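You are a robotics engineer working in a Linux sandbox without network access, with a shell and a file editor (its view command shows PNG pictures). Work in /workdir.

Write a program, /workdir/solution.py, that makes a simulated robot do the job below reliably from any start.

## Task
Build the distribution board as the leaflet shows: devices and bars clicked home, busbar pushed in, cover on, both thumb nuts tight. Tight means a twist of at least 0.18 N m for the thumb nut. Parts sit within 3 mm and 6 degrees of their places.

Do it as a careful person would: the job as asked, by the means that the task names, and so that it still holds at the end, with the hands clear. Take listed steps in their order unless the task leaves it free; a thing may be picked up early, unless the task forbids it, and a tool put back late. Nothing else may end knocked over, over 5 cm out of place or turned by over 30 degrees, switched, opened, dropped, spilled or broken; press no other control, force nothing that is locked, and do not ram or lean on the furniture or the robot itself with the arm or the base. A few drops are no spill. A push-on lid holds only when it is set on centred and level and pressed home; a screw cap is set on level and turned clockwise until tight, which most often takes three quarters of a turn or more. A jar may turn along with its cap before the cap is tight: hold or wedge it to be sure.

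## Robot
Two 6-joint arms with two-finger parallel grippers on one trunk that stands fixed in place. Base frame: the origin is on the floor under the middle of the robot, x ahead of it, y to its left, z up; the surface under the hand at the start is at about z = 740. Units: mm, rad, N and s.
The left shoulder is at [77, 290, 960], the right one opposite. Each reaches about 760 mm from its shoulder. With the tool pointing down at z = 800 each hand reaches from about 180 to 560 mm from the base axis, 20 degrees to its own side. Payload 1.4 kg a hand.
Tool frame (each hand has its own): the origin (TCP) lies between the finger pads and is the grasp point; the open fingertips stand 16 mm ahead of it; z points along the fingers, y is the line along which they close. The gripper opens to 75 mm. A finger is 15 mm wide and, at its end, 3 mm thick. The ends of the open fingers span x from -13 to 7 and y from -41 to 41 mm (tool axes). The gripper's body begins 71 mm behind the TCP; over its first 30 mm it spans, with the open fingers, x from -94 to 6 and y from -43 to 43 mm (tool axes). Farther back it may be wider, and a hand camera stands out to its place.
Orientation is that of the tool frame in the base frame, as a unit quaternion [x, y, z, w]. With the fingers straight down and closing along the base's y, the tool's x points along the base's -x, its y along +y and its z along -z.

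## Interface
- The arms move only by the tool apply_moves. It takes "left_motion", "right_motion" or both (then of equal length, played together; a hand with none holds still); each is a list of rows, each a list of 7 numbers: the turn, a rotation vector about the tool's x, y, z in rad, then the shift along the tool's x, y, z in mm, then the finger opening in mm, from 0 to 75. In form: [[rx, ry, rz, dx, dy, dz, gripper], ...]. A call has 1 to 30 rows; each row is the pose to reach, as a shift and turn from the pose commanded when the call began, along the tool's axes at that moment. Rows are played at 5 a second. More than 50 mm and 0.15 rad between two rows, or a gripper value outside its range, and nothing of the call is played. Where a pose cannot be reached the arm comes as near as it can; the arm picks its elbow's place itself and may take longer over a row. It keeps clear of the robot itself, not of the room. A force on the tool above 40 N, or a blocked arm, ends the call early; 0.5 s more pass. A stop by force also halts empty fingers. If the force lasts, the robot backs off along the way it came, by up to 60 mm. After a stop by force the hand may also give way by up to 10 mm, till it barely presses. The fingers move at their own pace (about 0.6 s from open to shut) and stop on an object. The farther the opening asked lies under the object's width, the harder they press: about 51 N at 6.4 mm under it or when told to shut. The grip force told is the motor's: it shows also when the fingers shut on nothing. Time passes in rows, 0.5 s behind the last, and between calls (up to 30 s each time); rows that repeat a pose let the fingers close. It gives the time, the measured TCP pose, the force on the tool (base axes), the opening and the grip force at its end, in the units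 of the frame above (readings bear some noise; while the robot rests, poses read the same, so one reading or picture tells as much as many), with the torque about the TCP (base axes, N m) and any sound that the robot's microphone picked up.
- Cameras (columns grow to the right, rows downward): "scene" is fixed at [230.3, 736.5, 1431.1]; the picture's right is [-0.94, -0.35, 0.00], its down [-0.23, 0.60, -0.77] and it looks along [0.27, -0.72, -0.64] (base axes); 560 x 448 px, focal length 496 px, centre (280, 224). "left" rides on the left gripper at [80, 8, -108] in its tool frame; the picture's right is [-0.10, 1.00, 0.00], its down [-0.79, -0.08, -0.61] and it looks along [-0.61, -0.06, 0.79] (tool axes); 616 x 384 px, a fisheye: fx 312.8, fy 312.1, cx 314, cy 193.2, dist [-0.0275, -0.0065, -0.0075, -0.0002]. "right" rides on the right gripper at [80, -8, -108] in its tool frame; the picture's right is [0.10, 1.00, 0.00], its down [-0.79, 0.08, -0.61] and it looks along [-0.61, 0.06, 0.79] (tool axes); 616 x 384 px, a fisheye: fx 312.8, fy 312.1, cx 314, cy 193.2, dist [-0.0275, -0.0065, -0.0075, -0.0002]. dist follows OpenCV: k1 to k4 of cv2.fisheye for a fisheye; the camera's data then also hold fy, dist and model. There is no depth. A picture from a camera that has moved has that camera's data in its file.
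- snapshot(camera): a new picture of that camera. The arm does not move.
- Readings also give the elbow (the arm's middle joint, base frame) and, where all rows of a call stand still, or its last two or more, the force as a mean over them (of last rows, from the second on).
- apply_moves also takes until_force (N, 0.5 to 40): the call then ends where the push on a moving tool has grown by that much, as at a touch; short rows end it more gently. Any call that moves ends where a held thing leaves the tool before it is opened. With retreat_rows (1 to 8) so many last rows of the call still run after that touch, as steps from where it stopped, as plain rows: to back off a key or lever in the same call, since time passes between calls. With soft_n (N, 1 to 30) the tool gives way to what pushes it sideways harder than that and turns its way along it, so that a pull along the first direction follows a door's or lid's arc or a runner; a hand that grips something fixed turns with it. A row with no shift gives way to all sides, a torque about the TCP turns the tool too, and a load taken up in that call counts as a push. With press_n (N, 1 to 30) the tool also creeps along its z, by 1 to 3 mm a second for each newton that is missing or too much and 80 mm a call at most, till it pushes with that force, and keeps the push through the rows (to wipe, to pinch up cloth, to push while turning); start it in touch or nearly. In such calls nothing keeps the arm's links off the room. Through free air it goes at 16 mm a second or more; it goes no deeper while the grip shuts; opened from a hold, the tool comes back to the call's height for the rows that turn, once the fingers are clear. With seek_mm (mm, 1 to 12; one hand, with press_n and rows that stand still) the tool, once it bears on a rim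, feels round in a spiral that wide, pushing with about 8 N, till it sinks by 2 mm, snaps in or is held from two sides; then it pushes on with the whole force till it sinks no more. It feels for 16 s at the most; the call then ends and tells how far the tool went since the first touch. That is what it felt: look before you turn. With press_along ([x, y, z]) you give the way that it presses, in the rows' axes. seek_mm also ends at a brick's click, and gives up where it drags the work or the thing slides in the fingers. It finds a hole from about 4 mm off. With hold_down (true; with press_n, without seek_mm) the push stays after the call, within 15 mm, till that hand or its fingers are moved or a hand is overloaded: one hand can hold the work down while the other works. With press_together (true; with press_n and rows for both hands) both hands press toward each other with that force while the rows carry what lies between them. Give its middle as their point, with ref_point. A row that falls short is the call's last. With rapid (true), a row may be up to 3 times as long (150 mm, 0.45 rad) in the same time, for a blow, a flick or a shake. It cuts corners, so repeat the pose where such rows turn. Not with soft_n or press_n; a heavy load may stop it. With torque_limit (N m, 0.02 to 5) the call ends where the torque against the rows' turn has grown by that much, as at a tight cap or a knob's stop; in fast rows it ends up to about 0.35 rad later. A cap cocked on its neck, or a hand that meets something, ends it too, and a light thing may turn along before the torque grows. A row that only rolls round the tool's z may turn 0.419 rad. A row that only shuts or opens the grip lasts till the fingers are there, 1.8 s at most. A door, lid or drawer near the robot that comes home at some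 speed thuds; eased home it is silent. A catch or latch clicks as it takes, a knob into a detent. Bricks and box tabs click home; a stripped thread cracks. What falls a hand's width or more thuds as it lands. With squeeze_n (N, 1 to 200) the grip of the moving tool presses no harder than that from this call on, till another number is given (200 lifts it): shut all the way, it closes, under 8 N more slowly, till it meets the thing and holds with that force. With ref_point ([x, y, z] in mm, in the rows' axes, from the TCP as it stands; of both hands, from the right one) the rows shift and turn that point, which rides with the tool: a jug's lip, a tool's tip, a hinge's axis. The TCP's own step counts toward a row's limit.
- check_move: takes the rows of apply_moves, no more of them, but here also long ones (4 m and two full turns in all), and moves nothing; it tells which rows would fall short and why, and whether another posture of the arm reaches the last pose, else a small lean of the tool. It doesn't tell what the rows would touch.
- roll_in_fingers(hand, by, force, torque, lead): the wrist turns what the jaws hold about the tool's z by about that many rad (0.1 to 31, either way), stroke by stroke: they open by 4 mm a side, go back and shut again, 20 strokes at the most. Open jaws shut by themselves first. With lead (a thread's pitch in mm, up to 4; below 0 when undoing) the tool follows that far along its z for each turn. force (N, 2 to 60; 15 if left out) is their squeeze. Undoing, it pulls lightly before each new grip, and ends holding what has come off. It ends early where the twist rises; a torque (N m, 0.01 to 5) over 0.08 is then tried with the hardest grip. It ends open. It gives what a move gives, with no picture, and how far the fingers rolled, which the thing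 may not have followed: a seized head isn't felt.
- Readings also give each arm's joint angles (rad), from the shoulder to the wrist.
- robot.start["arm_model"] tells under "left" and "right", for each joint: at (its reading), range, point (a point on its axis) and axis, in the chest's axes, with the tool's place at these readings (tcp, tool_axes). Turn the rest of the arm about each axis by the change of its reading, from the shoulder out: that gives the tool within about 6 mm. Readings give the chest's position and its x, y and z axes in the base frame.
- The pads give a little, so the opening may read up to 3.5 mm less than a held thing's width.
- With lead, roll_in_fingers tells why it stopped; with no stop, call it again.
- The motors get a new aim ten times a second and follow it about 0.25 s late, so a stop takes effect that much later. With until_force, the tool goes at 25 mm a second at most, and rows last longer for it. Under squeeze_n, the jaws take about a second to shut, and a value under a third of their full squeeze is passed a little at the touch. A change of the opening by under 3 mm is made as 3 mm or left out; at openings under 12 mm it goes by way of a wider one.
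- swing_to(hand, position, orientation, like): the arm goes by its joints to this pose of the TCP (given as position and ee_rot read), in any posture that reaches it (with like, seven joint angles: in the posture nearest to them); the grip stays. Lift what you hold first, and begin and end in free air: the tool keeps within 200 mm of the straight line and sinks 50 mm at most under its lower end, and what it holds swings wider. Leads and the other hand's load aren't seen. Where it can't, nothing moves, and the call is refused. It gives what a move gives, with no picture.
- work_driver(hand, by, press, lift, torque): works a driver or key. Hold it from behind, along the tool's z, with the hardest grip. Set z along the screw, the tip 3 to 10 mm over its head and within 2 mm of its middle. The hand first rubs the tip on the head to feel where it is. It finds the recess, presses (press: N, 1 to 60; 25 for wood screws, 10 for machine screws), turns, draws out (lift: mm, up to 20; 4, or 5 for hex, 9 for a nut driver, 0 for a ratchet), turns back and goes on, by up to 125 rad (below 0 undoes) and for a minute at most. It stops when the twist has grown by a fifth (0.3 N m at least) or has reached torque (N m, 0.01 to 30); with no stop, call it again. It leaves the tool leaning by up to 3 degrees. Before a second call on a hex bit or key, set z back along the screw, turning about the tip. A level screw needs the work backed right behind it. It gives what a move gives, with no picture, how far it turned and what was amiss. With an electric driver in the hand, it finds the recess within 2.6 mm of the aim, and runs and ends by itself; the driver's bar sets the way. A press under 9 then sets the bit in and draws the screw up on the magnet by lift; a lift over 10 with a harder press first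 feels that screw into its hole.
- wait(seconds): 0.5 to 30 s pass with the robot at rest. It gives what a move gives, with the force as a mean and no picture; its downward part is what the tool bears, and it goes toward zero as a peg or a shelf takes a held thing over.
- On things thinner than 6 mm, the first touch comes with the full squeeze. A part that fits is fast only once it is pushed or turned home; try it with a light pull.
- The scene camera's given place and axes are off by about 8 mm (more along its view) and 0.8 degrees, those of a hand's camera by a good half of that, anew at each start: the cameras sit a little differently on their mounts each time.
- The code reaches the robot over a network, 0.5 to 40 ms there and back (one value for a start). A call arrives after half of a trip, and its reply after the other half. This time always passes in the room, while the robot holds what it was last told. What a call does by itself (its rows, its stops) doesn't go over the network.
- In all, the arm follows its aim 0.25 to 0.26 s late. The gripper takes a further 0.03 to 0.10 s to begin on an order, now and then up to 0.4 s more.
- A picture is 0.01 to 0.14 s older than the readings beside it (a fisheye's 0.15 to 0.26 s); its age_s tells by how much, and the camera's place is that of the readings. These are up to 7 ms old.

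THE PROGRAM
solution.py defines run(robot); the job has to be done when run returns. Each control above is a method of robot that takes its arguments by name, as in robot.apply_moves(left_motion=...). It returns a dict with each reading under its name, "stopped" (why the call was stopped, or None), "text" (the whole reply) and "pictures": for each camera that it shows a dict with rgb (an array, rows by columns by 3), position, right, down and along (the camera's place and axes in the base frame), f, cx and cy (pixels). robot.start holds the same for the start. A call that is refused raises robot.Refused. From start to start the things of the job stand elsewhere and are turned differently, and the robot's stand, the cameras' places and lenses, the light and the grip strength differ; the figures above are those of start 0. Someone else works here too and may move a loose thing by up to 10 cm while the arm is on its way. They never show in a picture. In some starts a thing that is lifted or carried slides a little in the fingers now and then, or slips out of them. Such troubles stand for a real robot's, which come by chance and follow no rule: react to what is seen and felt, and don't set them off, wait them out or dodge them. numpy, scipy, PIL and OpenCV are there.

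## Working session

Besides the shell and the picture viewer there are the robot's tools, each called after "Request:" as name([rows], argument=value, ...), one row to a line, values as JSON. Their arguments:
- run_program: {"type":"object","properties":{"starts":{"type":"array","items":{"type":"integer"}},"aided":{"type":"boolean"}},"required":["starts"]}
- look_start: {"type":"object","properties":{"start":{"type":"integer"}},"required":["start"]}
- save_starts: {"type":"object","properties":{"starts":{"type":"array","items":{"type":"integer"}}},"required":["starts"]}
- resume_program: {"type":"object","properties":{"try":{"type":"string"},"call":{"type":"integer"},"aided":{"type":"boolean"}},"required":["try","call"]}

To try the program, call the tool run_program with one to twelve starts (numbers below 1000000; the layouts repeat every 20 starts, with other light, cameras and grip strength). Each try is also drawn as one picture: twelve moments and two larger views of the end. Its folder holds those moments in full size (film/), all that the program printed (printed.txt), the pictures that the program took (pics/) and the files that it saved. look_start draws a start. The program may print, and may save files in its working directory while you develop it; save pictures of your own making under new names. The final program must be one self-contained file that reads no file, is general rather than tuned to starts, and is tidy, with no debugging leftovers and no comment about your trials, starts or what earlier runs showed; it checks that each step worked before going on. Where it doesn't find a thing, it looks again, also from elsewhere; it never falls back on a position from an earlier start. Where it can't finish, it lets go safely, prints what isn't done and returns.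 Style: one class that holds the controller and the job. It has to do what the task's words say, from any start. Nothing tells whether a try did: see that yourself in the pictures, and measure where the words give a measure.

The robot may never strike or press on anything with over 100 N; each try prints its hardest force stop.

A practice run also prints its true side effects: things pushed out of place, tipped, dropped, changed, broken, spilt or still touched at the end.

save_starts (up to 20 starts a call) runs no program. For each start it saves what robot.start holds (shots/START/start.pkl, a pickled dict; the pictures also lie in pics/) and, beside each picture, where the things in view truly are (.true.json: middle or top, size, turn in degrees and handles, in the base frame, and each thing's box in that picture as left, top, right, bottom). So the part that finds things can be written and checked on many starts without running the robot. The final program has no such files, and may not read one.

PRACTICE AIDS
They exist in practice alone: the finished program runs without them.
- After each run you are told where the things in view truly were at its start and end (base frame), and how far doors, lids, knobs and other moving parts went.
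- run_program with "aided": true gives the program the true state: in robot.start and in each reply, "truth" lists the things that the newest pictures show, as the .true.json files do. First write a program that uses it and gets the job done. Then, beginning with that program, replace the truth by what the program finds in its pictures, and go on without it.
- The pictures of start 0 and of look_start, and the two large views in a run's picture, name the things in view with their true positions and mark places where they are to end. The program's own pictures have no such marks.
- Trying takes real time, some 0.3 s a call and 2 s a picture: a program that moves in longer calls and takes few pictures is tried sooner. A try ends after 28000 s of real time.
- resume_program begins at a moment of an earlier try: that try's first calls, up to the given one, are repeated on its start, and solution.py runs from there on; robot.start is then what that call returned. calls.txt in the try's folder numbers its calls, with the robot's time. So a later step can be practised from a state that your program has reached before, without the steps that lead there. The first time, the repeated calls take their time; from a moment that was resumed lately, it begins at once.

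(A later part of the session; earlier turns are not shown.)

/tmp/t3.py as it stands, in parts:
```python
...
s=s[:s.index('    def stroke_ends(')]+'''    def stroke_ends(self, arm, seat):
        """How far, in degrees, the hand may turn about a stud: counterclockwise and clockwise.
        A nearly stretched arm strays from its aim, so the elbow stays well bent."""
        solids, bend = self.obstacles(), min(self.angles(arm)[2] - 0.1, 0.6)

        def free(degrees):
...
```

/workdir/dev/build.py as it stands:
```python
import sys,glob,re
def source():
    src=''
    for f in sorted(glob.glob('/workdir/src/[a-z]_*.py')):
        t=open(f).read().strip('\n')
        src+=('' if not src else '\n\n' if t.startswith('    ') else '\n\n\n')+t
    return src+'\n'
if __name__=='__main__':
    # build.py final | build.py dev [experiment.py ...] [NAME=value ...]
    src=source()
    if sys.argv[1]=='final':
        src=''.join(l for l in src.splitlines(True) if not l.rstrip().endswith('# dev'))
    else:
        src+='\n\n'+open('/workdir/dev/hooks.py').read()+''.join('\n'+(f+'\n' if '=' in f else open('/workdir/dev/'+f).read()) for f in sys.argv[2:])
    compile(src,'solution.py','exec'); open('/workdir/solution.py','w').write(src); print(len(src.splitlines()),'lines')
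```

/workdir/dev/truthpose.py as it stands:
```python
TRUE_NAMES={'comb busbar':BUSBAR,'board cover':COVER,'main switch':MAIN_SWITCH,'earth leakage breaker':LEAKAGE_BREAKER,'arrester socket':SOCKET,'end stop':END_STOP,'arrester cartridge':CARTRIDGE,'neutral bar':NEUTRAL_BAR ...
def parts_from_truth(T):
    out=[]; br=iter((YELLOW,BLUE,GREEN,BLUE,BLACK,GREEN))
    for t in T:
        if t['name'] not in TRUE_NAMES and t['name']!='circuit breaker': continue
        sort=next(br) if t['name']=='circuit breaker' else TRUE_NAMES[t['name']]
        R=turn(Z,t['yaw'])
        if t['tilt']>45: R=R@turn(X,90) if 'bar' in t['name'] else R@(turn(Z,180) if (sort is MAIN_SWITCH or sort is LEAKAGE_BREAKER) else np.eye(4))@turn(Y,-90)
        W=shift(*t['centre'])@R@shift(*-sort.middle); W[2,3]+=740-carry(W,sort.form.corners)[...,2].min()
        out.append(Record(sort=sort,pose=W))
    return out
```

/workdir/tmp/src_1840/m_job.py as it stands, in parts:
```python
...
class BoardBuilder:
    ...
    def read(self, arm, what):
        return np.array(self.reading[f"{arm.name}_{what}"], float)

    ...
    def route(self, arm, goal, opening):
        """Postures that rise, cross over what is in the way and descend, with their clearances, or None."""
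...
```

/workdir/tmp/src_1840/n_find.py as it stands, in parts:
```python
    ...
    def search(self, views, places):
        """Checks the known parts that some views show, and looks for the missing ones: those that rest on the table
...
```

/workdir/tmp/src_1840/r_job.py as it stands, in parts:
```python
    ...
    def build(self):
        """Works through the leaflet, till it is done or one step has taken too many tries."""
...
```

```bash
cd /workdir && grep -B6 -A3 " LOST " runs/051_start381/log.txt | cut -c1-200 | head -40; grep -l " LOST " runs/0[345]*/log.txt | wc -l; grep -h " LOST " runs/0[345]*/log.txt | wc -l; ls runs/051_start381
```

```text
561.0   #458 l 1 rows [343.2 332.7 805. ] err [1.4 1.5 1.1] F [-0.4  1.   0.1] w 54.40 g 0.00  
561.0 servo [ 0.64 -0.24  0.11] [ 0.04  0.14 -0.23]
562.2   #459 l 2 rows [343.1 332.6 804.7] err [1.3 1.4 0.8] F [-1.4  1.3  1. ] w 44.40 g 50.20  
563.1   #460 l 2 rows [343.1 332.6 804.7] err [1.3 1.4 0.8] F [-0.6  0.7  1.1] w 44.40 g 49.60  
564.1   #461 l 2 rows [340.8 332.1 818.9] err [-1.2  0.9 -2.7] F [ 1.1  0.3 -1.4] w 44.40 g 49.40  
565.4   #462 l 21 rows [387.9 306.3 908.2] err [-113.6  344.9   63.1] F [-1.3  0.1 -0.3] w 0.00 g 35.80  stopped in row 4 (left hand): the held thing left the tool; the commanded pose is now the measu
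565.4 LOST blue breaker 0.0 44.60
566.1   #463 l 1 rows [388.1 306.6 908.4] err [0.2 0.3 0.2] F [-0.7  0.6  0. ] w 0.00 g 35.50  
567.5   #464 l 2 rows [388.2 306.6 908.3] err [0.3 0.3 0.1] F [-0.5  0.7  0.3] w 54.60 g 0.10  
568.8   #465 l 4 rows [382.2 326.2 944.7] err [-1.4 -1.8 -3. ] F [-0.7 -1.1 -0.1] w 54.60 g 0.10  
--
677.4   #563 r 1 rows [631.9  70.  823. ] err [ 0.2 -0.5  2.5] F [-2.5 -0.8  0.1] w 54.80 g 0.00  
677.4 servo [-0.59  0.1  -0.39] [-0.03  0.18  0.01]
679.0   #564 r 2 rows [632.3  71.  823.8] err [0.6 0.5 3.3] F [1.1 0.3 0.1] w 44.20 g 49.70  
680.0   #565 r 2 rows [632.2  71.  823.8] err [0.5 0.5 3.3] F [ 0.8  0.9 -0.1] w 44.20 g 50.10  
681.1   #566 r 2 rows [628.3  69.4 826.8] err [ -3.5  -2.  -12.4] F [ 3.7  1.7 -2.4] w 44.20 g 50.10  
682.6   #567 r 12 rows [601.3  28.8 942.6] err [101.6 110.9  90. ] F [ 1.7  0.6 -0.2] w 0.00 g 36.00  stopped in row 4 (right hand): the held thing left the tool; the commanded pose is now the measure
682.6 LOST blue breaker 0.0 44.60
683.4   #568 r 1 rows [600.7  29.  941.9] err [-0.6  0.2 -0.7] F [ 0.  -0.3 -0.6] w 0.00 g 35.40  
684.7   #569 r 2 rows [600.9  28.9 943.4] err [-0.4  0.1  0.8] F [ 0.  -0.2 -0.6] w 55.00 g 0.00  
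686.0   #570 r 4 rows [592.1  -7.7 962.3] err [ 0.9  0.7 -3. ] F [1.8 0.2 0.1] w 55.00 g 0.00  
50
149
calls.txt
cp0127.pkl
cp0146.pkl
cp0168.pkl
cp0201.pkl
cp0223.pkl
cp0268.pkl
cp0293.pkl
cp0319.pkl
cp0354.pkl
cp0376.pkl
cp0415.pkl
cp0452.pkl
cp0465.pkl
cp0520.pkl
cp0555.pkl
cp0570.pkl
cp0622.pkl
cp0646.pkl
cp0682.pkl
cp0722.pkl
cp0793.pkl
cp0830.pkl
cp0849.pkl
cp0883.pkl
cp0918.pkl
cp0955.pkl
cp0997.pkl
cp1018.pkl
cp1153.pkl
cp1164.pkl
film
film.png
log.txt
pics
printed.txt
solution.py
v000.pkl
v001.pkl
v002.pkl
v003.pkl
v004.pkl
v005.pkl
v006.pkl
v007.pkl
v008.pkl
v009.pkl
v010.pkl
v011.pkl
v012.pkl
v013.pkl
v014.pkl
v015.pkl
v016.pkl
v017.pkl
v018.pkl
v019.pkl
v020.pkl
v021.pkl
v022.pkl
v023.pkl
v024.pkl
v025.pkl
v026.pkl
v027.pkl
v028.pkl
v029.pkl
v030.pkl
v031.pkl
v032.pkl
v033.pkl
v034.pkl
v035.pkl
v036.pkl
v037.pkl
v038.pkl
v039.pkl
v040.pkl
v041.pkl
v042.pkl
v043.pkl
v044.pkl
v045.pkl
v046.pkl
v047.pkl
v048.pkl
v049.pkl
v050.pkl
v051.pkl
v052.pkl
v053.pkl
v054.pkl
v055.pkl
v056.pkl
v057.pkl
v058.pkl
v059.pkl
v060.pkl
v061.pkl
v062.pkl
v063.pkl
v064.pkl
v065.pkl
v066.pkl
v067.pkl
v068.pkl
v069.pkl
v070.pkl
v071.pkl
v072.pkl
v073.pkl
v074.pkl
v075.pkl
v076.pkl
v077.pkl
v078.pkl
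v079.pkl
v080.pkl
v081.pkl
v082.pkl
v083.pkl
v084.pkl
v085.pkl
v086.pkl
v087.pkl
v088.pkl
v089.pkl
v090.pkl
v091.pkl
v092.pkl
v093.pkl
v094.pkl
v095.pkl
v096.pkl
v097.pkl
v098.pkl
v099.pkl
v100.pkl
v101.pkl
v102.pkl
v103.pkl
v104.pkl
v105.pkl
v106.pkl
v107.pkl
v108.pkl
v109.pkl
v110.pkl
v111.pkl
v112.pkl
v113.pkl
v114.pkl
v115.pkl
v116.pkl
v117.pkl
v118.pkl
v119.pkl
v120.pkl
v121.pkl
v122.pkl
v123.pkl
v124.pkl
v125.pkl
v126.pkl
v127.pkl
v128.pkl
v129.pkl
v130.pkl
v131.pkl
v132.pkl
v133.pkl
```

```bash
cd /workdir && cat > dev/drops.py <<'E'
import glob,re,sys,numpy as np
def vec(s): return np.array([float(x) for x in s.replace('[',' ').replace(']',' ').split()])
rows=[]
for f in sorted(glob.glob(sys.argv[1] if len(sys.argv)>1 else 'runs/0[345]*/log.txt')):
    L=open(f).read().split('\n')
    calls=[(i,l) for i,l in enumerate(L) if re.match(r'\S+\s+#\d+ [lr] \d+ rows',l)]
    for i,l in enumerate(L):
        m=re.match(r'(\S+) LOST ([a-z ]+) ([\d.]+) ([\d.]+)',l)
        if not m: continue
        prev=[c for c in calls if c[0]<i][-3:]
        k=[j for j,c in enumerate(prev) if 'left the tool' in c[1]]
        if not k or k[-1]==0: continue
        c,p=prev[k[-1]][1],prev[k[-1]-1][1]
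        pos=vec(re.search(r'rows (\[[^]]*\])',c).group(1)); pp=vec(re.search(r'rows (\[[^]]*\])',p).group(1))
        row=int(re.search(r'row (\d+)',c).group(1)); n=int(re.search(r'[lr] (\d+) rows',c).group(1))
        fo=[x for x in L[i:i+400] if re.match(r'\S+ FOUND '+m.group(2),x)]
        best=None
        for x in fo[:1]:
            best=vec(re.search(r'(\[[^]]*\])',x).group(1))
        rows.append((f[5:17],m.group(1),m.group(2),row,n,pp,pos,best,'thud' in c))
seen=set()
for r in rows:
    key=(r[0][4:],r[2],tuple(np.round(r[5]/10)))
    if key in seen: continue
    seen.add(key)
    d=None if r[7] is None else np.linalg.norm((r[7]-r[6])[:2])
    print(r[0][:3],r[0][-3:],r[2][:7].ljust(7),'%d/%d'%(r[3],r[4]),'z %d>%d'%(r[5][2],r[6][2]),'mv %d'%np.linalg.norm((r[6]-r[5])[:2]),'d',None if d is None else int(d))
E
python dev/drops.py > tmp/drops.txt; wc -l tmp/drops.txt; sort -k11 -n -r -t' ' tmp/drops.txt | awk '{print $NF, $0}' | sort -n -r | cut -d' ' -f2- | head -22; awk '{print $NF}' tmp/drops.txt | sort -n | tr '\n' ' '
```

```text
93 tmp/drops.txt
040 312 thumb n 7/10 z 829>904 mv 201 d 220
033 229 yellow  24/24 z 770>881 mv 180 d 206
032 231 neutral 9/22 z 771>883 mv 216 d 184
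047 354 main sw 22/24 z 783>879 mv 282 d 165
036 256 blue br 15/15 z 816>857 mv 296 d 161
051 382 arreste 10/10 z 932>840 mv 89 d 152
051 376 arreste 24/24 z 770>866 mv 96 d 152
035 254 yellow  5/23 z 814>987 mv 31 d 152
033 229 blue br 6/24 z 817>940 mv 31 d 151
039 309 black b 16/17 z 810>860 mv 424 d 148
032 225 blue br 8/10 z 785>869 mv 196 d 141
035 253 yellow  13/19 z 821>1032 mv 275 d 134
039 304 earth l 8/14 z 813>930 mv 143 d 128
040 315 earth l 5/15 z 819>944 mv 47 d 126
047 354 blue br 9/19 z 815>1097 mv 71 d 118
048 364 earth b 19/24 z 767>886 mv 168 d 115
032 231 neutral 4/17 z 774>887 mv 25 d 114
033 236 earth l 4/22 z 819>942 mv 48 d 113
048 364 blue br 7/24 z 779>896 mv 51 d 112
048 362 earth b 4/8 z 786>824 mv 76 d 108
048 360 yellow  7/18 z 817>905 mv 49 d 103
035 252 busbar  5/16 z 753>800 mv 116 d 99
11 12 14 18 19 20 20 20 20 23 26 26 27 27 29 31 31 32 32 33 33 34 34 38 39 39 40 41 42 43 44 45 46 46 47 49 50 53 53 54 54 57 59 60 60 62 63 64 64 65 66 66 66 66 66 69 70 70 71 72 75 78 80 81 82 82 87 91 92 95 97 99 103 108 112 113 114 115 118 126 128 134 141 148 151 152 152 152 161 165 184 206 220 
```

```bash
cd /workdir && sed -n 1,215p src/m_job.py
```

```text
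# ---------------------------------------------------------------- the controller

DOWN = turn(Y, 180)
SKEWS = (0, -12, 12, -24, 24)  # degrees by which closing fingers may turn a part that is hard to reach
STRETCH = 138.0  # how far the aim may lie from the tool before the arm counts as blocked
FLEX = 0.8  # how far the arm bends, unseen by its readings, under a light touch
THREAD = 8 * 360  # more degrees than a thumb nut needs to run down its stud
TIGHT = 0.52  # N m on a thumb nut: what is asked, and what the joints' friction may add to the reading
BOARD_SPOTS = [(500, -50), (480, 200), (480, -280), (360, 0)]  # where the board is sought, one after another
# Where the left hand takes pictures of the table: x, y, heading and lean. The right hand mirrors them.
STATIONS = [(280, 100, 0, 0), (280, 260, 0, 0), (520, 160, 90, 20), (560, 360, 120, 20), (260, 460, 15, 0),
            (400, 520, -60, 0), (440, 400, -90, 20), (520, 440, -90, 20), (560, 240, -120, 20)]
# How it looks at a place from several sides: the slopes of its line of sight, outward and sideways, and the distance.
LOOKS = [(0.6, 0.05, 350), (1.2, -0.1, 300), (0.65, 0.6, 300), (-0.1, 0.45, 290), (0.25, -0.3, 280), (0.75, -0.7, 280),
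         (0, -0.8, 280), (-0.6, -0.2, 280), (-0.45, 0.8, 280), (1.1, 0.8, 300), (0.9, -0.3, 280), (1.5, 0.3, 320)]


def aimed_cameras(target, direction, distance, spins):
    """Camera poses, at several spins, that look along a direction and show a target clear of the shut fingers."""
    ahead = unit(np.asarray(direction, float))
    across = unit(np.cross(ahead, Y if abs(ahead[1]) < 0.9 else X))
    sight = frame(np.c_[across, np.cross(ahead, across), ahead], target - distance * ahead)
    return np.array([sight @ turn(Z, spin) @ turn(X, -19) for spin in spins])


def behind_trunk(eyes, points):
    """Whether the top of the trunk hides points on the table."""
    edge, side, top = SHELF.high
    crossing = eyes + (points - eyes) * (eyes[..., 2:] - top) / np.maximum(eyes[..., 2:] - TABLE_TOP, 1)
    return (eyes[..., 2] > top) & (crossing[..., 0] < edge + 8) & (np.abs(crossing[..., 1]) < side)


def skewed(tools, degrees):
    """Tool poses turned about the upright through their pads."""
    turned = turn(Z, degrees) @ tools
    turned[..., :3, 3] += ((tools - turned) @ np.r_[PAD, 1])[..., :3]
    return turned


def centred(grip):
    """A grip on a thumb nut, moved to the middle of its rim."""
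    return frame(grip[:3, :3], (0, 0, 12)) @ shift(*-PAD)


class BoardBuilder:
    """Drives the two arms and builds the distribution board."""

    def __init__(self, robot):
        self.robot = robot
        self.reading = robot.start
        self.arms = [self.new_arm("right", -1), self.new_arm("left", 1)]
        # Till they have been seen, the board and the leaflet count only as things to keep clear of.
        self.board = shift(*BOARD_SPOTS[0], TABLE_TOP + PLATE) @ turn(Z, -90)
        self.leaflet = (LEAFLET_STAND, shift(665, BOARD_SPOTS[0][1], TABLE_TOP))
        self.outline = None  # of the table
        self.loose, self.lost, self.mounted = [], [], []
        self.unsure = True  # whether parts may lie where none are known
        self.mishaps = []  # arms and tool poses that have failed, which plans shun
        self.clicks = 0  # catches heard to take since the last part was fitted, less those heard to pop
        self.turned = 0  # degrees, of the nut that is being screwed on

    def new_arm(self, name, side):
        start = self.robot.start
        picture = start["pictures"][name]
        arm = Record(name=name, side=side, errors=np.zeros(len(ERROR_SPREAD)), sightings=[], held=None, grip=np.eye(4),
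                     chain=chain_of(start["arm_model"][name], np.array(start["chest position"])), trim=np.zeros(6),
                     opening=min(start[name + "_width"], 75), lens=lens_of(picture), doubt=1.0, spin=0, parked=False)
        arm.aim = self.read_pose(arm)
        axes = np.transpose([picture[key] for key in ("right", "down", "along")])
        arm.mount = inverse(arm.aim) @ frame(axes, picture["position"])
        arm.balls = hand_balls(arm.mount[:3, 3])
        return arm

    # ---- readings

    def note(self, reply):
        self.reading = {**self.reading, **reply}
        sounds = " ".join(line for line in reply["text"].splitlines() if line.startswith("heard"))
        self.clicks += ("snap" in sounds or "click" in sounds) - ("pop" in sounds)

    def read(self, arm, what):
        return np.array(self.reading[f"{arm.name}_{what}"], float)

    def read_pose(self, arm):
        return frame(Rotation.from_quat(self.read(arm, "ee_rot")).as_matrix(), self.read(arm, "position"))

    def slipped(self, arm):
        return arm.held is not None and not -5 < self.read(arm, "width") - arm.width < 2.5

    def angles(self, arm):
        return angles_of(arm.chain, self.read_pose(arm))

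    def tool(self, arm):
        return true_pose(arm.chain, arm.errors, self.angles(arm))

    def pose(self, arm):
        """The pose of the held part, or else of the tool."""
        return self.tool(arm) @ inverse(arm.grip)

    def posture(self, arm, pose):
        """The motor angles that give the held part, or else the tool, a pose."""
        return motor_angles(arm.chain, arm.errors, pose @ arm.grip)

    # ---- moving

    def play(self, arm, path, openings=None):
        """Plays rows of motor angles; tells whether they all ran. A hand that has lost its part stays where it is."""
        if self.slipped(arm):
            return False
        lead = self.rows_along(arm, np.linspace(angles_of(arm.chain, arm.aim), path[0], 9), 46)[:-1]
        poses = tool_pose(arm.chain, np.vstack([lead, path]))
        openings = np.broadcast_to(arm.opening if openings is None else openings, len(path))
        openings = np.r_[[arm.opening] * len(lead), openings]
        for first in range(0, len(poses), 24):
            batch = slice(first, first + 24)
            steps = untwist(inverse(arm.aim) @ poses[batch])
            rows = np.c_[steps[:, 3:], steps[:, :3], openings[batch]].tolist()
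            self.note(self.robot.apply_moves(**{arm.name + "_motion": rows}))
            arm.aim, arm.opening = poses[batch][-1], rows[-1][-1]
            self.log_move(arm, rows, None)  # dev
            if self.reading["stopped"] or "out of reach" in self.reading["text"]:
                arm.aim, arm.doubt = self.read_pose(arm), 1.0
                return False
        return True

    def hold(self, arm, rows=1, opening=None):
        return self.play(arm, [angles_of(arm.chain, arm.aim)] * rows, opening)

    def rows_along(self, arm, postures, step):
        """Spaces rows along a list of postures so that the tool goes about a step per row."""
        poses = tool_pose(arm.chain, postures)
        moves = untwist(inverse(poses[:-1]) @ poses[1:])
        effort = np.maximum(np.linalg.norm(moves[:, :3], axis=1), 340 * np.linalg.norm(moves[:, 3:], axis=1)) / step
        total = np.r_[0, np.cumsum(effort + 1e-6)]
        marks = np.linspace(0, total[-1], int(total[-1]) + 2)[1:]
        return np.stack([np.interp(marks, total, column) for column in postures.T], 1)

    def aim_at(self, arm, angles, step=12.0):
        return self.play(arm, self.rows_along(arm, np.linspace(angles_of(arm.chain, arm.aim), angles, 9), step))

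    def glide(self, arm, pose, step=12.0):
        """Moves a short way, keeping the correction that the last settling found."""
        return self.aim_at(arm, self.posture(arm, pose) + arm.trim, step)

    def servo(self, arm, pose):
        """Glides to a pose, corrects the aim for the joints' friction, and returns how far off the pose was."""
        if not self.glide(arm, pose):
            return np.full(3, 99.0)
        arm.trim = np.clip(arm.trim + 0.7 * (self.posture(arm, pose) - self.angles(arm)), -0.04, 0.04)
        self.log("servo", self.pose(arm)[:3, 3] - pose[:3, 3], untwist(inverse(pose) @ self.pose(arm))[3:] * 57.3)  # dev
        return self.pose(arm)[:3, 3] - pose[:3, 3]

    def settle(self, arm, pose, tolerance, tries=6):
        """Moves a short way through free air, as closely as asked."""
        for _ in range(tries):
            miss = np.linalg.norm(self.servo(arm, pose) * (1, 1, 0.6))
            if not tolerance < miss < 50:
                break
        return miss < tolerance + 3

    def bearing(self, arm, pose, force, point=(0, 0, 0)):
        """The motor angles that aim so far beyond a pose that a point of what is carried exerts a force there."""
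        angles = self.posture(arm, pose)
        return angles + aim_beyond(arm.chain, arm.errors, angles, carry(inverse(arm.grip), point), force)

    def push(self, arm, pose, force, point=(0, 0, 0), step=24.0):
        """Bears on something at a pose; tells whether the whole force could be had."""
        angles = self.posture(arm, pose) + arm.trim
        beyond = self.bearing(arm, pose, force, point) + arm.trim - angles
        stretch = apart(*tool_pose(arm.chain, np.array([angles, angles + beyond])))[0]
        beyond *= STRETCH / max(stretch, STRETCH)
        return self.aim_at(arm, limited(arm.chain, angles + beyond, 0.02), step) and stretch < STRETCH

    def furniture(self):
        unknown = [(CLUTTER, np.eye(4))] + [(HEAP, self.board)] * bool(self.lost)
        return [(TABLE, np.eye(4)), (TRUNK, np.eye(4)), self.leaflet] + unknown * self.unsure

    def fixtures(self, mounted=None):
        return [(BOARD, self.board)] + [(part.sort.form, self.board @ part.seat) for part in mounted or self.mounted]

    def things(self, without=None, mounted=None):
        return self.fixtures(mounted) + [(part.sort.form, part.pose) for part in self.loose if part is not without]

    def obstacles(self, without=None, mounted=None):
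        return solids_of(self.furniture() + self.things(without, mounted))

    def fixed_obstacles(self, mounted=None):
        return solids_of(self.furniture() + self.fixtures(mounted))

    def gap(self, arm, angles, solids, balls):
        """The clearance of the arm, with balls that ride on its tool, at some motor angles."""
        return min(clearance(solids, carry_balls(true_pose(arm.chain, arm.errors, angles), balls)),
                   clearance(solids, arm_balls(arm.chain, angles + arm.errors[:6])))

    def riding_balls(self, arm, openings):
        """Balls on the hand, with its fingers at some openings, and on what it holds."""
        if not arm.held:
            return np.vstack([arm.balls] + [finger_balls(round(opening))[::3] for opening in openings])
        points = carry(inverse(arm.grip), arm.held.sort.form.points[::4])
        return np.vstack([arm.balls, finger_balls(arm.width)[::3], np.c_[points, 0 * points[:, 0]]])

    def route(self, arm, goal, opening):
        """Postures that rise, cross over what is in the way and descend, with their clearances, or None."""
        start, solids = angles_of(arm.chain, arm.aim), self.obstacles()
        balls = [self.riding_balls(arm, openings)
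                 for openings in (np.linspace(arm.opening, opening, 4), [arm.opening], [opening])]
        ends = np.array([self.gap(arm, start, solids, balls[1]), self.gap(arm, goal, solids, balls[2])])
        levels = tool_pose(arm.chain, np.array([start, goal]))[:, 2, 3]
        for margin, rise in itertools.product((18, 8, 2.5) if ends[1] > 0 else (), (0, 20, 45, 75, 110, 150, 200, 260)):
            tops = [self.raised(arm, angles, levels.min() + rise - level)
                    for angles, level in zip((start, goal), levels)]
            legs = [self.rows_along(arm, np.linspace(*leg, 21), 14)
                    for leg in (tops, (start, tops[0]), (tops[1], goal))]
            room = []
            for leg, riding, needed in zip(legs, balls, [max(margin, 8), *np.minimum(ends - 2, margin)]):
```

```bash
cd /workdir
cat > solution.py <<'E'
def run(robot):
    print(robot.start["text"][:900])
    for k in range(2):
        r = robot.snapshot(camera="scene")
        print(r.get("clock"), [(t.get("middle"), ) for t in r.get("truth", []) if "circuit" in str(t)])
        robot.wait(seconds=1.0)
E
sed -n 215,334p src/m_job.py
```

```text
            for leg, riding, needed in zip(legs, balls, [max(margin, 8), *np.minimum(ends - 2, margin)]):
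                room.append(list(itertools.takewhile(lambda gap: gap > needed,
                                                     (self.gap(arm, angles, solids, riding) for angles in leg))))
                if len(room[-1]) < len(leg):
                    break
            else:
                return [legs[1], legs[0], legs[2]], np.concatenate([room[1], room[0], room[2]])
        self.log("NO ROUTE", ends)  # dev
        return None

    def travel(self, arm, goal, opening=None):
        """Moves to a posture, slowly where it is tight; the fingers move only where they are clear.
        Tells whether the hand got there, with all that it held."""
        if arm.parked and not all(other.parked or self.park(other) for other in self.arms):
            return False
        opening = arm.opening if opening is None else opening
        route = self.route(arm, limited(arm.chain, goal, 0.04), opening)
        if route is None:
            return False
        (rising, crossing, sinking), room = route
        postures = np.vstack([angles_of(arm.chain, arm.aim), rising, crossing, sinking])
        steps = ndimage.minimum_filter1d(np.clip(2.4 * room - 10, 12, 42), 3)
        path = self.rows_along(arm, postures, steps)
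        risen, crossed = (np.abs(path - leg[-1]).sum(1).argmin() for leg in (rising, crossing))
        if opening != arm.opening:
            path = np.insert(path, [crossed] * max(0, 4 - crossed + risen), path[crossed], axis=0)
        arm.trim, arm.parked = np.zeros(6), False
        arrived = self.play(arm, path, np.where(np.arange(len(path)) > risen, opening, arm.opening))
        if arrived:
            self.trust_reading(arm)
        elif "robot's body" in self.reading["text"]:
            self.play(arm, [angles_of(arm.chain, shift(35) @ arm.aim)])
        return (arm.held is None or self.holding(arm)) and arrived

    def trust_reading(self, arm):
        """A stop leaves the commanded pose unknown; it is learnt again from the mean of readings in free air."""
        arm.aim = arm.aim @ twist(arm.doubt * untwist(inverse(arm.aim) @ self.read_pose(arm)))
        arm.doubt /= 1 + arm.doubt

    def raised(self, arm, angles, rise):
        """A posture with the tool higher up, drawn in and turned as far as the joints demand."""
        if rise <= 0:
            return angles
        pose = shift(z=rise) @ tool_pose(arm.chain, angles)
        inward = unit((arm.chain.foot - pose[:3, 3]) * (1, 1, 0))
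        for drawn in range(0, 200, 5):
            higher = angles_of(arm.chain, shift(*drawn * inward) @ pose)
            if higher[2] > 0.35:
                break
        return limited(arm.chain, higher, 0.04)

    def park(self, arm):
        rest = motor_angles(arm.chain, arm.errors, shift(250, 470 * arm.side, 980) @ DOWN)
        arm.parked = arm.parked or any(self.travel(arm, rest) for _ in range(3))
        return arm.parked

    # ---- looking

    def snap(self, arm):
        """Takes a picture with a hand's camera, once the arm has come to rest."""
        for _ in range(3):
            before = self.read_pose(arm)
            if self.hold(arm) and apart(before, self.read_pose(arm))[0] < 1.2:
                break
        reply = self.robot.snapshot(camera=arm.name)
        self.note(reply)
        opening, camera = float(self.read(arm, "width")), self.tool(arm) @ arm.mount
        clear = gripper_mask(arm.lens, arm.mount, opening) & trunk_mask(arm.lens, camera)
        view = Record(arm=arm, lens=arm.lens, opening=opening, angles=self.angles(arm), camera=camera,
                      smooth=balanced(reply["pictures"][arm.name]["rgb"], clear), clear=clear)
        self.log_view(view, reply)  # dev
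        return view

    def look_at(self, arm, target, direction, distance):
        """Takes a picture of a point from a direction, at a distance or somewhat more; None if the arm cannot."""
        solids, balls = self.obstacles(), np.vstack([arm.balls, finger_balls(0)[::3]])
        for extra in (0, 50, 100):
            cameras = aimed_cameras(np.asarray(target, float), direction, distance + extra, range(0, 360, 12))
            postures = motor_angles(arm.chain, arm.errors, cameras @ inverse(arm.mount))
            postures = postures[(slack(arm.chain, postures) > 0.08) & ~behind_trunk(cameras[:, :3, 3], target)]
            for angles in sorted(postures, key=lambda posture: np.abs(posture - self.angles(arm)).max()):
                if self.gap(arm, angles, solids, balls) > 20 and self.travel(arm, angles, 0):
                    return self.snap(arm)
        return None

    def sight_board(self, view, spot):
        """Finds the board in a view of a spot, and refines the arms' calibration with it; tells whether it did."""
        arm, best = view.arm, Record(score=0)
        guesses = [self.board] if arm.sightings else []
        for attempt in range(10):
            if attempt == len(guesses):
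                guesses += [view.camera @ turn(axis, degrees) @ inverse(view.camera) @ pose
                            for pose in rough_board_poses(view, spot)
                            for axis, degrees in ((X, 0), (X, 1), (Y, 1), (X, -1), (Y, -1))]
            best = max(best, fit_pose([view], BOARD, guesses[attempt], REACHES), key=lambda fit: fit.score)
            if best.score > 0.55:
                break
        self.log("board", arm.name, attempt, best.score, best.pose[:3, 3])  # dev
        if best.score < 0.5:
            return False
        spread = np.linalg.inv(best.firm) + np.linalg.inv(firmness(np.eye(4), 0.7, 0.1))
        whiten = np.linalg.cholesky(np.linalg.inv(spread)).T
        arm.sightings.append((view.angles, inverse(view.camera) @ best.pose, whiten))
        self.board = calibrate(self.arms, self.board)
        return True

    def find_mount(self, arm):
        """Finds the camera's place on the hand, from pictures of the open and the shut fingers over the table."""
        for x, y in ((300, 400), (400, 300), (300, 150)):
            views = []
            for opening in (75, 0):
                self.travel(arm, motor_angles(arm.chain, arm.errors, shift(x, y * arm.side, 950) @ DOWN), opening)
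                self.hold(arm, 3)
                views.append(self.snap(arm))
                views[-1].clear = np.ones_like(views[-1].clear)
            mount, score = fit_mount(views, arm.mount)
            self.log("mount", arm.name, score, untwist(inverse(arm.mount) @ mount) * [1, 1, 1, 57, 57, 57])  # dev
            if score > 0.4:
                arm.mount = mount
                break
```

Request:
resume_program(try="052_start394", call=914, aided=true)

```text
start 394: the program ran to its end; ended at 1156 s after 4 calls; force stops 0; side effects: none; picture: runs/053_start394/film.png
truly, at the start (base frame, mm): comb busbar middle [668.0, 24.0, 747.0], turned 93.0 degrees; board cover middle [456.0, -391.0, 751.0], turned 6.0 degrees; main switch middle [649.0, 227.0, 758.0], turned 17.0 degrees; earth leakage breaker middle [465.0, 508.0, 758.0], turned 62.0 degrees; circuit breaker middle [660.0, 337.0, 777.0], turned -89.0 degrees; circuit breaker middle [512.0, 229.0, 777.0], turned -68.0 degrees; circuit breaker middle [330.0, 249.0, 777.0], turned -106.0 degrees; circuit breaker middle [552.0, 401.0, 777.0], turned -124.0 degrees; circuit breaker middle [464.0, 308.0, 777.0], turned -86.0 degrees; circuit breaker middle [542.0, 347.0, 777.0], turned -89.0 degrees; arrester socket middle [304.0, -7.0, 749.0], turned -88.0 degrees; end stop middle [387.0, -84.0, 745.0], turned -177.0 degrees; arrester cartridge middle [460.0, -254.0, 747.0], turned 131.0 degrees; neutral bar middle [317.0, -156.0, 747.0], turned 29.0 degrees; earth bar middle [385.0, 76.0, 747.0], turned 85.0 degrees; thumb nut middle [276.0, -96.0, 746.0], turned -130.0 degrees
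truly, at the end (base frame, mm): comb busbar middle [284.0, 128.0, 747.0], turned 29.0 degrees; board cover middle [456.0, -391.0, 751.0], turned 6.0 degrees; main switch middle [495.0, 106.0, 788.0], turned -90.0 degrees; earth leakage breaker middle [495.0, 70.0, 788.0], turned -90.0 degrees; circuit breaker middle [495.0, 43.0, 788.0], turned -90.0 degrees; circuit breaker middle [546.0, 203.0, 751.0], turned -94.0 degrees; circuit breaker middle [301.0, 271.0, 777.0], turned -85.0 degrees; circuit breaker middle [495.0, 25.0, 788.0], turned -90.0 degrees; circuit breaker middle [464.0, 308.0, 777.0], turned -86.0 degrees; circuit breaker middle [895.0, 327.0, 749.0], turned 153.0 degrees; arrester socket middle [304.0, -7.0, 749.0], turned -88.0 degrees; end stop middle [387.0, -84.0, 745.0], turned -177.0 degrees; arrester cartridge middle [460.0, -254.0, 747.0], turned 131.0 degrees; neutral bar middle [559.0, 75.0, 759.0], turned 90.0 degrees; earth bar middle [559.0, -35.0, 759.0], turned -90.0 degrees; thumb nut middle [276.0, -96.0, 746.0], turned -130.0 degrees
clock: 1152.7
left_position: [542.4, 344.1, 1078.1]
left_ee_rot: [0.699, 0.666, 0.044, 0.257]
left_ft_force: [-0.1, 0.3, -0.3]
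left_ft_torque: [-0.07, -0.02, 0.01]
left_width: 0.0
left_grasp_force: 39.4
left_joint angles: [-0.126, 0.576, 0.0, 0.735, 1.433, 1.213, -1.674]
left_elbow: [222.9, 321.1, 1181.0]
right_position: [249.3, -470.2, 972.4]
right_ee_rot: [-0.031, 0.999, -0.009, -0.008]
right_ft_force: [-0.6, 0.7, 0.7]
right_ft_torque: [0.02, -0.02, 0.0]
right_width: 54.6
right_grasp_force: 0.2
right_joint angles: [-0.609, 0.059, 0.0, 1.798, 1.286, 1.593, -0.672]
right_elbow: [89.2, -319.9, 1224.0]
left joints allow a turn about the tool's z of: [0.349, -0.175]
chest position: [-0.1, 0.1, 960.1]
chest axes: [[1.0, 0.0, 0.0], [0.0, 1.0, 0.0], [0.0, 0.0, 1.0]]
heard: thud
stopped in row 7 (left hand): the held thing left the tool; the commanded pose is now the measured one
None [(None,), (None,), (None,), (None,), (None,), (None,)]
None [(None,), (None,), (None,), (None,), (None,), (None,)]
```

```bash
cd /workdir && python dev/build.py final >/dev/null
cat dev/walk.py; nproc; ls dev
```

```text
# kinematic walk through the real controller on random layouts
import time,sys
exec(open('/workdir/dev/lib.py').read()); exec(open('/workdir/dev/truthpose.py').read())
OUT=[]; BB=BoardBuilder
def _log(b,*a):
    if a[0] in('NONE','DRAG','NO ROUTE','REPLAN','BLOCKED PICK','GRIP WONT DO','NUT ends','OOR'): OUT.append(' <%s %s>'%(a[0],' '.join(str(x)[:14] for x in a[1:3 if a[0]=='NUT ends' else 2])))
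BB.log=_log; BB.checkpoint=lambda *a,**k:None; BB.probe=lambda *a:''
def _lp(b,p,m):
    lean=lambda P:np.degrees(np.arccos(-(P@m.grip)[2,2]))
    OUT.append(' %s:%s%.0f[%.0f>%.0f]%s%s'%(p.sort.name[:2]+p.sort.name.split()[-1][:3],m.arm.name[0],m.cost,lean(p.pose),lean(b.board@m.seat if m.place is None else m.place),'s' if m.skew else '','|' if m.place is None else ''))
BB.log_plan=_lp
def _play(b,arm,path,openings=None):
    path=np.array(path); s=slack(arm.chain,path)
    if s.min()<-0.005:
        b.log('OOR','%s %.3f'%(sys._getframe(2).f_code.co_name,s.min())); b.reading['text']='out of reach'; return False
    b.reading['text']=''
    arm.aim=tool_pose(arm.chain,path[-1])
    if openings is not None: arm.opening=float(np.broadcast_to(openings,len(path))[-1])
    return True
BB.play=_play
BB.read_pose=lambda b,arm:arm.aim.copy() if hasattr(arm,'aim') else frame(Rotation.from_quat(b.reading[arm.name+'_ee_rot']).as_matrix(),b.reading[arm.name+'_position'])
BB.read=lambda b,arm,what:np.array(arm.width if arm.held else arm.opening)
BB.slipped=lambda b,arm:False
BB.snap=lambda b,arm:Record(arm=arm)
BB.locate=lambda b,part,view,spread=15:part.pose
BB.check_grip=lambda b,v:True
BB.sight_assembly=lambda b,v,o:b.board
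BB.push=lambda b,arm,pose,force,point=(0,0,0),step=24.:b.glide(arm,pose)
def _drive(b,*a): b.clicks+=1; return True
BB.drive=_drive
BB.inspect=lambda b,arm,part,seat:(True,b.board)
BB.find_stud=lambda b,arm,seat:b.glide(arm,seat@shift(z=6))
def _tn(b,*a): b.turned=2200; return True
BB.turn_nut=_tn
def _fm(b):
    for p in b.lost: p.cleared=False; p.pose=grounded(p.sort,p.pose); b.loose.append(p)
    b.lost=[]; b.unsure=False
BB.find_missing=_fm
BOARDS=json.load(open('/workdir/tmp/boards.json'))
def board_of(s): B=BOARDS[str(s)]; return np.array([round((B[0]+5)/50)*50-5,round((B[1]+30)/50)*50-30])
POOL=[]; FAR=0; NEAR=1e9; GAP=[]
def foot(p): return cv2.convexHull(np.float32(carry(p.pose,p.sort.form.corners).reshape(-1,3)[:,:2]))
def gap2(a,b):
    if cv2.intersectConvexConvex(a,b)[0]>0: return -1
    return min(min(-cv2.pointPolygonTest(v,tuple(map(float,q[0])),True) for q in u) for u,v in((a,b),(b,a)))
for s in range(20):
    P=parts_from_truth(json.load(open(f'/workdir/shots/{s}/pics/000_scene.true.json'))['things']); c=board_of(s)
    POOL.append([(p.sort,shift(*-c)@p.pose) for p in P])
    for p in P:
        m=middle_of(p); FAR=max(FAR,min(np.hypot(m[0]-77,m[1]-y) for y in(290,-290))); NEAR=min(NEAR,m[0])
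    F=[foot(p) for p in P]; GAP.append(min(gap2(a,b) for a,b in itertools.combinations(F,2)))
def mock(s):
    rng=np.random.default_rng(s); st=pickle.load(open(f'/workdir/shots/{s%20}/start.pkl','rb')); b=BB(Record(start=st)); b.reading=dict(st)
    c=np.array([rng.choice([445,495,545],p=[.15,.6,.25]),rng.choice([-180,-130,-80,-30,20,70])])
    b.board=shift(*c,748)@turn(Z,-90); b.leaflet=(LEAFLET_STAND,shift(c[0]+LEAF[0],c[1]+LEAF[1],740)); b.unsure=False
    b.outline=np.float32(OUTLINE+c); b.outline[:,0]=np.maximum(b.outline[:,0],150)
    F=[foot(Record(sort=Record(form=BOARD),pose=b.board)),cv2.convexHull(np.float32([[c[0]+LEAF[0]+x,c[1]+LEAF[1]+y] for x in(0,170) for y in(-212,212)]))]
    for k in list(range(16))+[15]:
        for _ in range(3000):
            sort,pose=POOL[rng.integers(20)][k]; m=carry(pose,sort.middle)
            spin=rng.uniform(-25,25) if pose[2,2]>.9 and sort in(*BREAKERS,MAIN_SWITCH,LEAKAGE_BREAKER,COVER) else rng.uniform(0,360)
            p=Record(sort=sort,cleared=False,pose=shift(*(c+m[:2]+rng.uniform(-35,35,2)))@turn(Z,spin)@shift(*-m[:2])@pose); m=middle_of(p); f=foot(p)
            if min(np.hypot(m[0]-77,m[1]-y) for y in(290,-290))<FAR and m[0]>NEAR and within(b.outline,np.c_[f[:,0],f[:,0,0]]).min()>15 and min(gap2(f,g) for g in F)>MINGAP: break
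        else: return None
        b.loose.append(p); F.append(f)
    for a in b.arms: a.errors=rng.normal(size=len(ERROR_SPREAD))*ERROR_SPREAD*0.8; a.doubt=0.
    return b
class U(pickle.Unpickler):
    def persistent_load(s,k): return None
    def find_class(s,m,n): return Record if n=='Record' else super().find_class(m,n)
_d=U(open(sorted(glob.glob('/workdir/runs/045_start0/cp*.pkl'))[0],'rb')).load()[0]
OUTLINE=np.array(_d['outline']).reshape(-1,2)-_d['board'][:2,3]; LEAF=(_d['leaflet'][1]-_d['board'])[:2,3]; MINGAP=20
if __name__=='__main__':
  if len(sys.argv)==1: print(FAR,NEAR,np.round(GAP),OUTLINE,LEAF)
  for s in map(int,sys.argv[1:]):
    b=mock(s); t=time.time(); OUT.clear()
    if b is None: print(s,'no layout'); continue
    for a in b.arms: b.park(a)
    b.build()
    ok=len(b.mounted)==17
    print(s,b.board[:2,3],'OK' if ok else 'FAIL %s'%LEAFLET[len(b.mounted)][0].name,sum(':' in o for o in OUT),'moves %.0fs'%(time.time()-t),(''.join(OUT) if os.environ.get('V') else ''.join(o for o in OUT if ':' not in o)[:600]),flush=True)
2
bars.py
base0.py
base1.py
boards.py
build.py
cam.py
dettest.py
dettest2.py
dlib.py
drops.py
dt.sh
e1.py
e10.py
e11.py
e12.py
e2.py
e3.py
e4.py
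e5.py
e6.py
e7.py
e8.py
e9.py
elbow.py
ends.py
ev.sh
fb2.py
fb3.py
fb4.py
fingfit.py
fingfit2.py
fitboard.py
g365.py
grips.py
griptest.py
gsel.py
gsel2.py
gsel3.py
gsel4.py
gstat.py
gview.py
hooks.py
ht.sh
hunttest.py
ins.py
insp.py
jam.py
kfit.py
kfit2.py
kfit3.py
kin.py
leaf.py
lensfit.py
lg.sh
lib.py
mkhunt.py
mont.py
mont2.py
nuts.py
parts0.py
parts1.py
plantest.py
pt.sh
raw.sh
refits.py
res.py
res2.py
resid.py
shorts.py
show.py
strokes.py
t1.py
t2.py
truthpose.py
unused.py
walk.py
why.py
```

```bash
cd /workdir && cat src/o_plan.py
```

```text
    # ---- planning how to take a part and where to put it

    def reach_costs(self, arm, tools):
        """The cost of taking up tool poses, of seeing them from before, and of leaving them upward or backward."""
        room = [slack_at(arm, poses) for poses in (tools, shift(z=30) @ tools, tools @ shift(z=-HOVER))]
        eyes = (tools @ (shift(z=-HOVER) @ arm.mount))[..., :3, 3]
        costs = penalty(np.min(room, 0), 0.05, 0.12) + 5 * behind_trunk(eyes, tools[..., :3, 3])
        for other, tool in self.mishaps:
            if other is arm:
                alike = (tools[..., :3, :3] * tool[:3, :3]).sum((-1, -2)) > 2.8
                costs = costs + 5 * alike * (np.linalg.norm(tools[..., :3, 3] - tool[:3, 3], axis=-1) < 50)
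        return costs

    def room_cost(self, arm, tool, width, solids, spare=SPARE):
        """The cost of the nearness of other things to the hand and the arm at a grip."""
        balls = np.vstack([finger_balls(width), swept(finger_balls(min(width + spare, 75)))])
        fingers = clearance(solids, carry_balls(tool, balls), 8)
        if fingers < 1:
            return np.inf
        body = self.gap(arm, motor_angles(arm.chain, arm.errors, tool), solids, swept(arm.balls))
        return penalty(fingers, 1, 2) + penalty(body, 4, 8)

    def holding_cost(self, arm, tool, width, solids):
        return self.reach_costs(arm, tool) + self.room_cost(arm, tool, width, solids)

    def table_cost(self, tool, width):
        """Like room_cost, on a bare table."""
        fingers, body = ((balls[:, :3] @ tool[2, :3] - balls[:, 3]).min() + tool[2, 3] - TABLE_TOP
                         for balls in (finger_balls(width), self.arms[0].balls))
        return penalty(min(fingers, 8), 1, 2) + penalty(min(body, 25), 4, 8)

    def grip_costs(self, sort, pose, solids, skew=0):
        """For each arm and each grip, the cost of holding a part so at a pose."""
        sort.grips = sort.grips or grips_of(sort)
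        tools = skewed(pose @ sort.grips.poses, skew)
        costs = np.array([self.reach_costs(arm, tools) for arm in self.arms])
        costs[:, (tools[:, 2, 2] > -0.4) | (np.abs(tools[:, 2, 1]) > 0.75)] = np.inf
        for side, number in np.argwhere(np.isfinite(costs)):
            costs[side, number] += self.room_cost(self.arms[side], tools[number], sort.grips.widths[number], solids)
        return costs

    def seat_costs(self, sort, seat, solids):
        """Like grip_costs, for a part in a seat; the arm should also reach the place where the part waits before it."""
        costs = self.grip_costs(sort, self.board @ seat, solids)
        tools = self.board @ self.before(sort, seat, sort.entry.lead + 5, 9) @ sort.grips.poses
        return costs + [REGRIP * (slack_at(arm, tools) < 0.04) for arm in self.arms]

    def room_on_table(self, points, part, shunned=()):
        """How far points on the table are from its edge, from all things but a part, and from shunned parts' space."""
        solids = solids_of([self.leaflet, (TRUNK, np.eye(4))] + self.things(without=part))
        points = points * (1, 1, 0) + (TABLE_TOP + 4) * Z
        return np.min([gaps(solids, points).min(1), within(self.outline, points) - 10]
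                      + [np.linalg.norm(points - middle_of(other), axis=1) - 100 for other in shunned], 0)

    def free_sites(self, part, shunned):
        """Places and headings on the table that leave room for a part."""
        form = part.sort.form
        radius = np.linalg.norm(form.high - form.low) / 2
        spots = np.array(list(itertools.product(range(280, 620, 20), range(-500, 501, 20), [TABLE_TOP])))
        room = self.room_on_table(spots, part, shunned) - min(radius, 60)
        merit, sites = np.where(room > 12, np.minimum(room, 70) - 0.06 * np.abs(spots[:, 1]), -np.inf), []
        while np.isfinite(merit.max()) and len(sites) < 500:
            spot = spots[merit.argmax()]
            sites += [site for site in (shift(*spot) @ turn(Z, yaw) for yaw in range(0, 360, 20)) if radius < 60
                      or self.room_on_table(carry(site, form.points[::9] - part.sort.middle), part, shunned).min() > 15]
            merit[np.linalg.norm(spots - spot, axis=1) < 75] = -np.inf
        return np.array(sites)

    def free_places(self, part, shunned):
        """Poses in which a part may be set down, and the rough cost of each grip there."""
        sort, grips, sites = part.sort, part.sort.grips, self.free_sites(part, shunned)
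        awry = part.pose[2, 2] < -0.9 or not resting(sort, part.pose)
        places, costs = [], []
        for stance in sort.stances:
            if len(sites) and (awry or stance[2, 2] > 0.9 or stance[2, :3] @ part.pose[2, :3] > 0.9):
                stance = shift(*-carry(stance, sort.middle)[:2]) @ stance
                bare = np.array([self.table_cost(sites[0] @ stance @ pose, width)
                                 for pose, width in zip(grips.poses, grips.widths)])
                axes = (stance @ grips.poses)[:, 2]
                usable = np.isfinite(bare) & (axes[:, 2] < -0.4) & (np.abs(axes[:, 1]) < 0.3)
                tools = sites[:, None] @ (stance @ grips.poses[usable] @ shift(z=-15))
                places.append(sites @ stance)
                costs.append(np.full((len(sites), 2, len(bare)), np.inf, np.float32))
                for side, arm in enumerate(self.arms):
                    room = slack(arm.chain, angles_of(arm.chain, tools) - arm.errors[:6])
                    costs[-1][:, side, usable] = penalty(room, 0.15, 0.2) + bare[usable]
        return (np.concatenate(places), np.concatenate(costs)) if places else ([], [])

    def plan(self, part, seat, aside=False, shunned=()):
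        """The next move that brings a part toward its seat: an arm, a grip and maybe a place to set it down."""
        sort, solids = part.sort, self.obstacles(without=part)
        firsts = [self.grip_costs(sort, part.pose, solids)]
        if firsts[0].min() > 3:
            wide = np.where(sort.grips.widths > 46, np.inf, 0)
            firsts += [self.grip_costs(sort, part.pose, solids, skew) + (skew / 10) ** 2 + wide for skew in SKEWS[1:]]
        first = np.min(firsts, 0) + sort.grips.costs
        grips, twins = sort.grips, [seat @ twin for twin in sort.twins]
        later = self.obstacles(part, self.mounted_before(sort, seat))
        lasts = np.array([self.seat_costs(sort, twin, later) for twin in twins])
        last = lasts.min(0) + 4 * (1 - grips.poses[:, :3, 2] @ sort.entry.way)
        if sort is NUT:  # long strokes are best, with the wrist near the stud's axis
            stroke = np.isfinite(lasts + np.roll(lasts, 1, 0)).sum(0)
            wrists = grips.poses @ np.r_[self.arms[0].chain.wrist, 1]
            last += 45 / (stroke + 0.1) + np.linalg.norm(wrists[:, :2], axis=1) / 12

        def move(costs, place=None):
            side, number = least(costs)
            return Record(arm=self.arms[side], grip=grips.poses[number], width=grips.widths[number], place=place,
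                          seat=twins[lasts[:, side, number].argmin()], cost=costs.min(), taking=first[side, number],
                          skew=SKEWS[np.argmin([costs[side, number] for costs in firsts])])

        direct = move(first + last + (np.inf if aside else 0))
        if direct.cost <= first.min() + last.min() + REGRIP:
            return direct
        places, between = self.free_places(part, shunned)
        checked = set()
        for _ in range(300 if len(places) else 0):
            totals, steps = cheapest_way(first, between, last, grips.costs)
            if totals.min() >= direct.cost:
                break
            if checked.issuperset(steps):
                return move(totals, places[steps[0][0]])
            for spot, side, number in set(steps) - checked:
                tool = places[spot] @ grips.poses[number]
                exact = self.holding_cost(self.arms[side], tool, grips.widths[number], solids)
                if exact > between[spot, side, number] + 1:
                    alike = (grips.poses[:, :3, :3] * grips.poses[number, :3, :3]).sum((1, 2)) > 2.95
                    between[spot, side, alike] = np.maximum(between[spot, side, alike], exact)
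                between[spot, side, number] = exact
            checked.update(steps)
        return direct

    def mounted_before(self, sort, seat):
        """The parts that the board holds when it is a seat's turn."""
        count = [step[1] is seat for step in LEAFLET].index(True)
        return self.mounted + [Record(sort=sort, seat=seat) for sort, seat in LEAFLET[len(self.mounted):count]]

    def in_the_way(self, part):
        """The loose parts that must go for a part to be taken most easily."""
        costs = self.grip_costs(part.sort, part.pose, self.fixed_obstacles()) + part.sort.grips.costs
        near = [(other, solids_of([(other.sort.form, other.pose)])) for other in self.loose
                if other is not part and np.linalg.norm(middle_of(other) - middle_of(part)) < 280]
        best = Record(cost=np.inf, parts=[])
        for side, number in np.transpose(np.unravel_index(costs.argsort(None), costs.shape)):
            if costs[side, number] >= best.cost:
                break
            tool, width = part.pose @ part.sort.grips.poses[number], part.sort.grips.widths[number]
            parts = [other for other, solids in near if self.room_cost(self.arms[side], tool, width, solids) > 2.5]
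            best = cheaper(best, Record(cost=costs[side, number] + 2 * REGRIP * len(parts), parts=parts))
        return best.parts

    def fingertip(self, spots, way, solids):
        """The arm and the tool pose, with its tip at the origin, that press most easily along a way at some spots."""
        tools = np.array([turn(Z, heading) @ turn(Y, lean) @ turn(Z, roll - heading) @ DOWN @ shift(*-TIP)
                          for lean in range(0, 65, 5) for heading in range(0, 360, 15) for roll in range(0, 360, 15)])
        slant = tools[:, :3, 2] @ way
        costs = np.array([np.max([self.reach_costs(arm, shift(*spot) @ tools) for spot in spots], 0)
                          for arm in self.arms])
        costs += np.where(slant > 0.45, 25 * (1 - slant), np.inf)
        best = Record(cost=np.inf)
        for side, number in np.transpose(np.unravel_index(costs.argsort(None)[:1500], costs.shape)):
            if costs[side, number] >= best.cost - 0.5:
                break
            arm, tool = self.arms[side], tools[number]
            room = max(self.room_cost(arm, shift(*spot - 5 * way) @ tool, 0, solids, spare=0) for spot in spots)
            best = cheaper(best, Record(cost=costs[side, number] + room, arm=arm, tool=tool))
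        return best

    def ease_of(self, part, pose, solids):
        """A cost of taking a part at a pose: low if there are several ways, and else shrinking toward the arms."""
        costs = np.sort(self.grip_costs(part.sort, pose, solids) + part.sort.grips.costs, None)[:6]
        distance = min(np.linalg.norm(arm.chain.foot - pose[:3, 3]) for arm in self.arms)
        return np.minimum(costs, 20).mean() + distance / 30

    def plan_drag(self, part):
        """A straight slide after which a part is easier to take, with the fingertip that does it, or None."""
        solids, points = self.obstacles(without=part), carry(part.pose, part.sort.form.points[::3])
        balls = np.c_[points[:, :2], np.maximum(points[:, 2], points[:, 2].min() + 4), np.zeros(len(points))]
        now, options = self.ease_of(part, part.pose, solids), []
        needed = min(clearance(solids, balls) - 0.5, 3)
        for heading, length in itertools.product(range(0, 360, 20), (30, 60, 100, 140)):
            way = carry(turn(Z, heading), length * X)
            rooms = (clearance(solids, balls + np.r_[way * k / length, 0]) for k in range(5, length + 15, 5))
            if within(self.outline, [middle_of(part) + way])[0] > 50 and all(room > needed for room in rooms):
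                options.append((self.ease_of(part, shift(*way) @ part.pose, solids) + length / 60, way))
        spot = top_spot(part.sort.form, part.pose)
        for cost, way in sorted(options, key=lambda option: option[0])[:8]:
            finger = self.fingertip([spot, spot + way / 2, spot + way], -Z, solids) if cost < now else None
            if finger and np.isfinite(finger.cost):
                return Record(arm=finger.arm, tool=shift(*spot) @ finger.tool, way=way)
        return None
```

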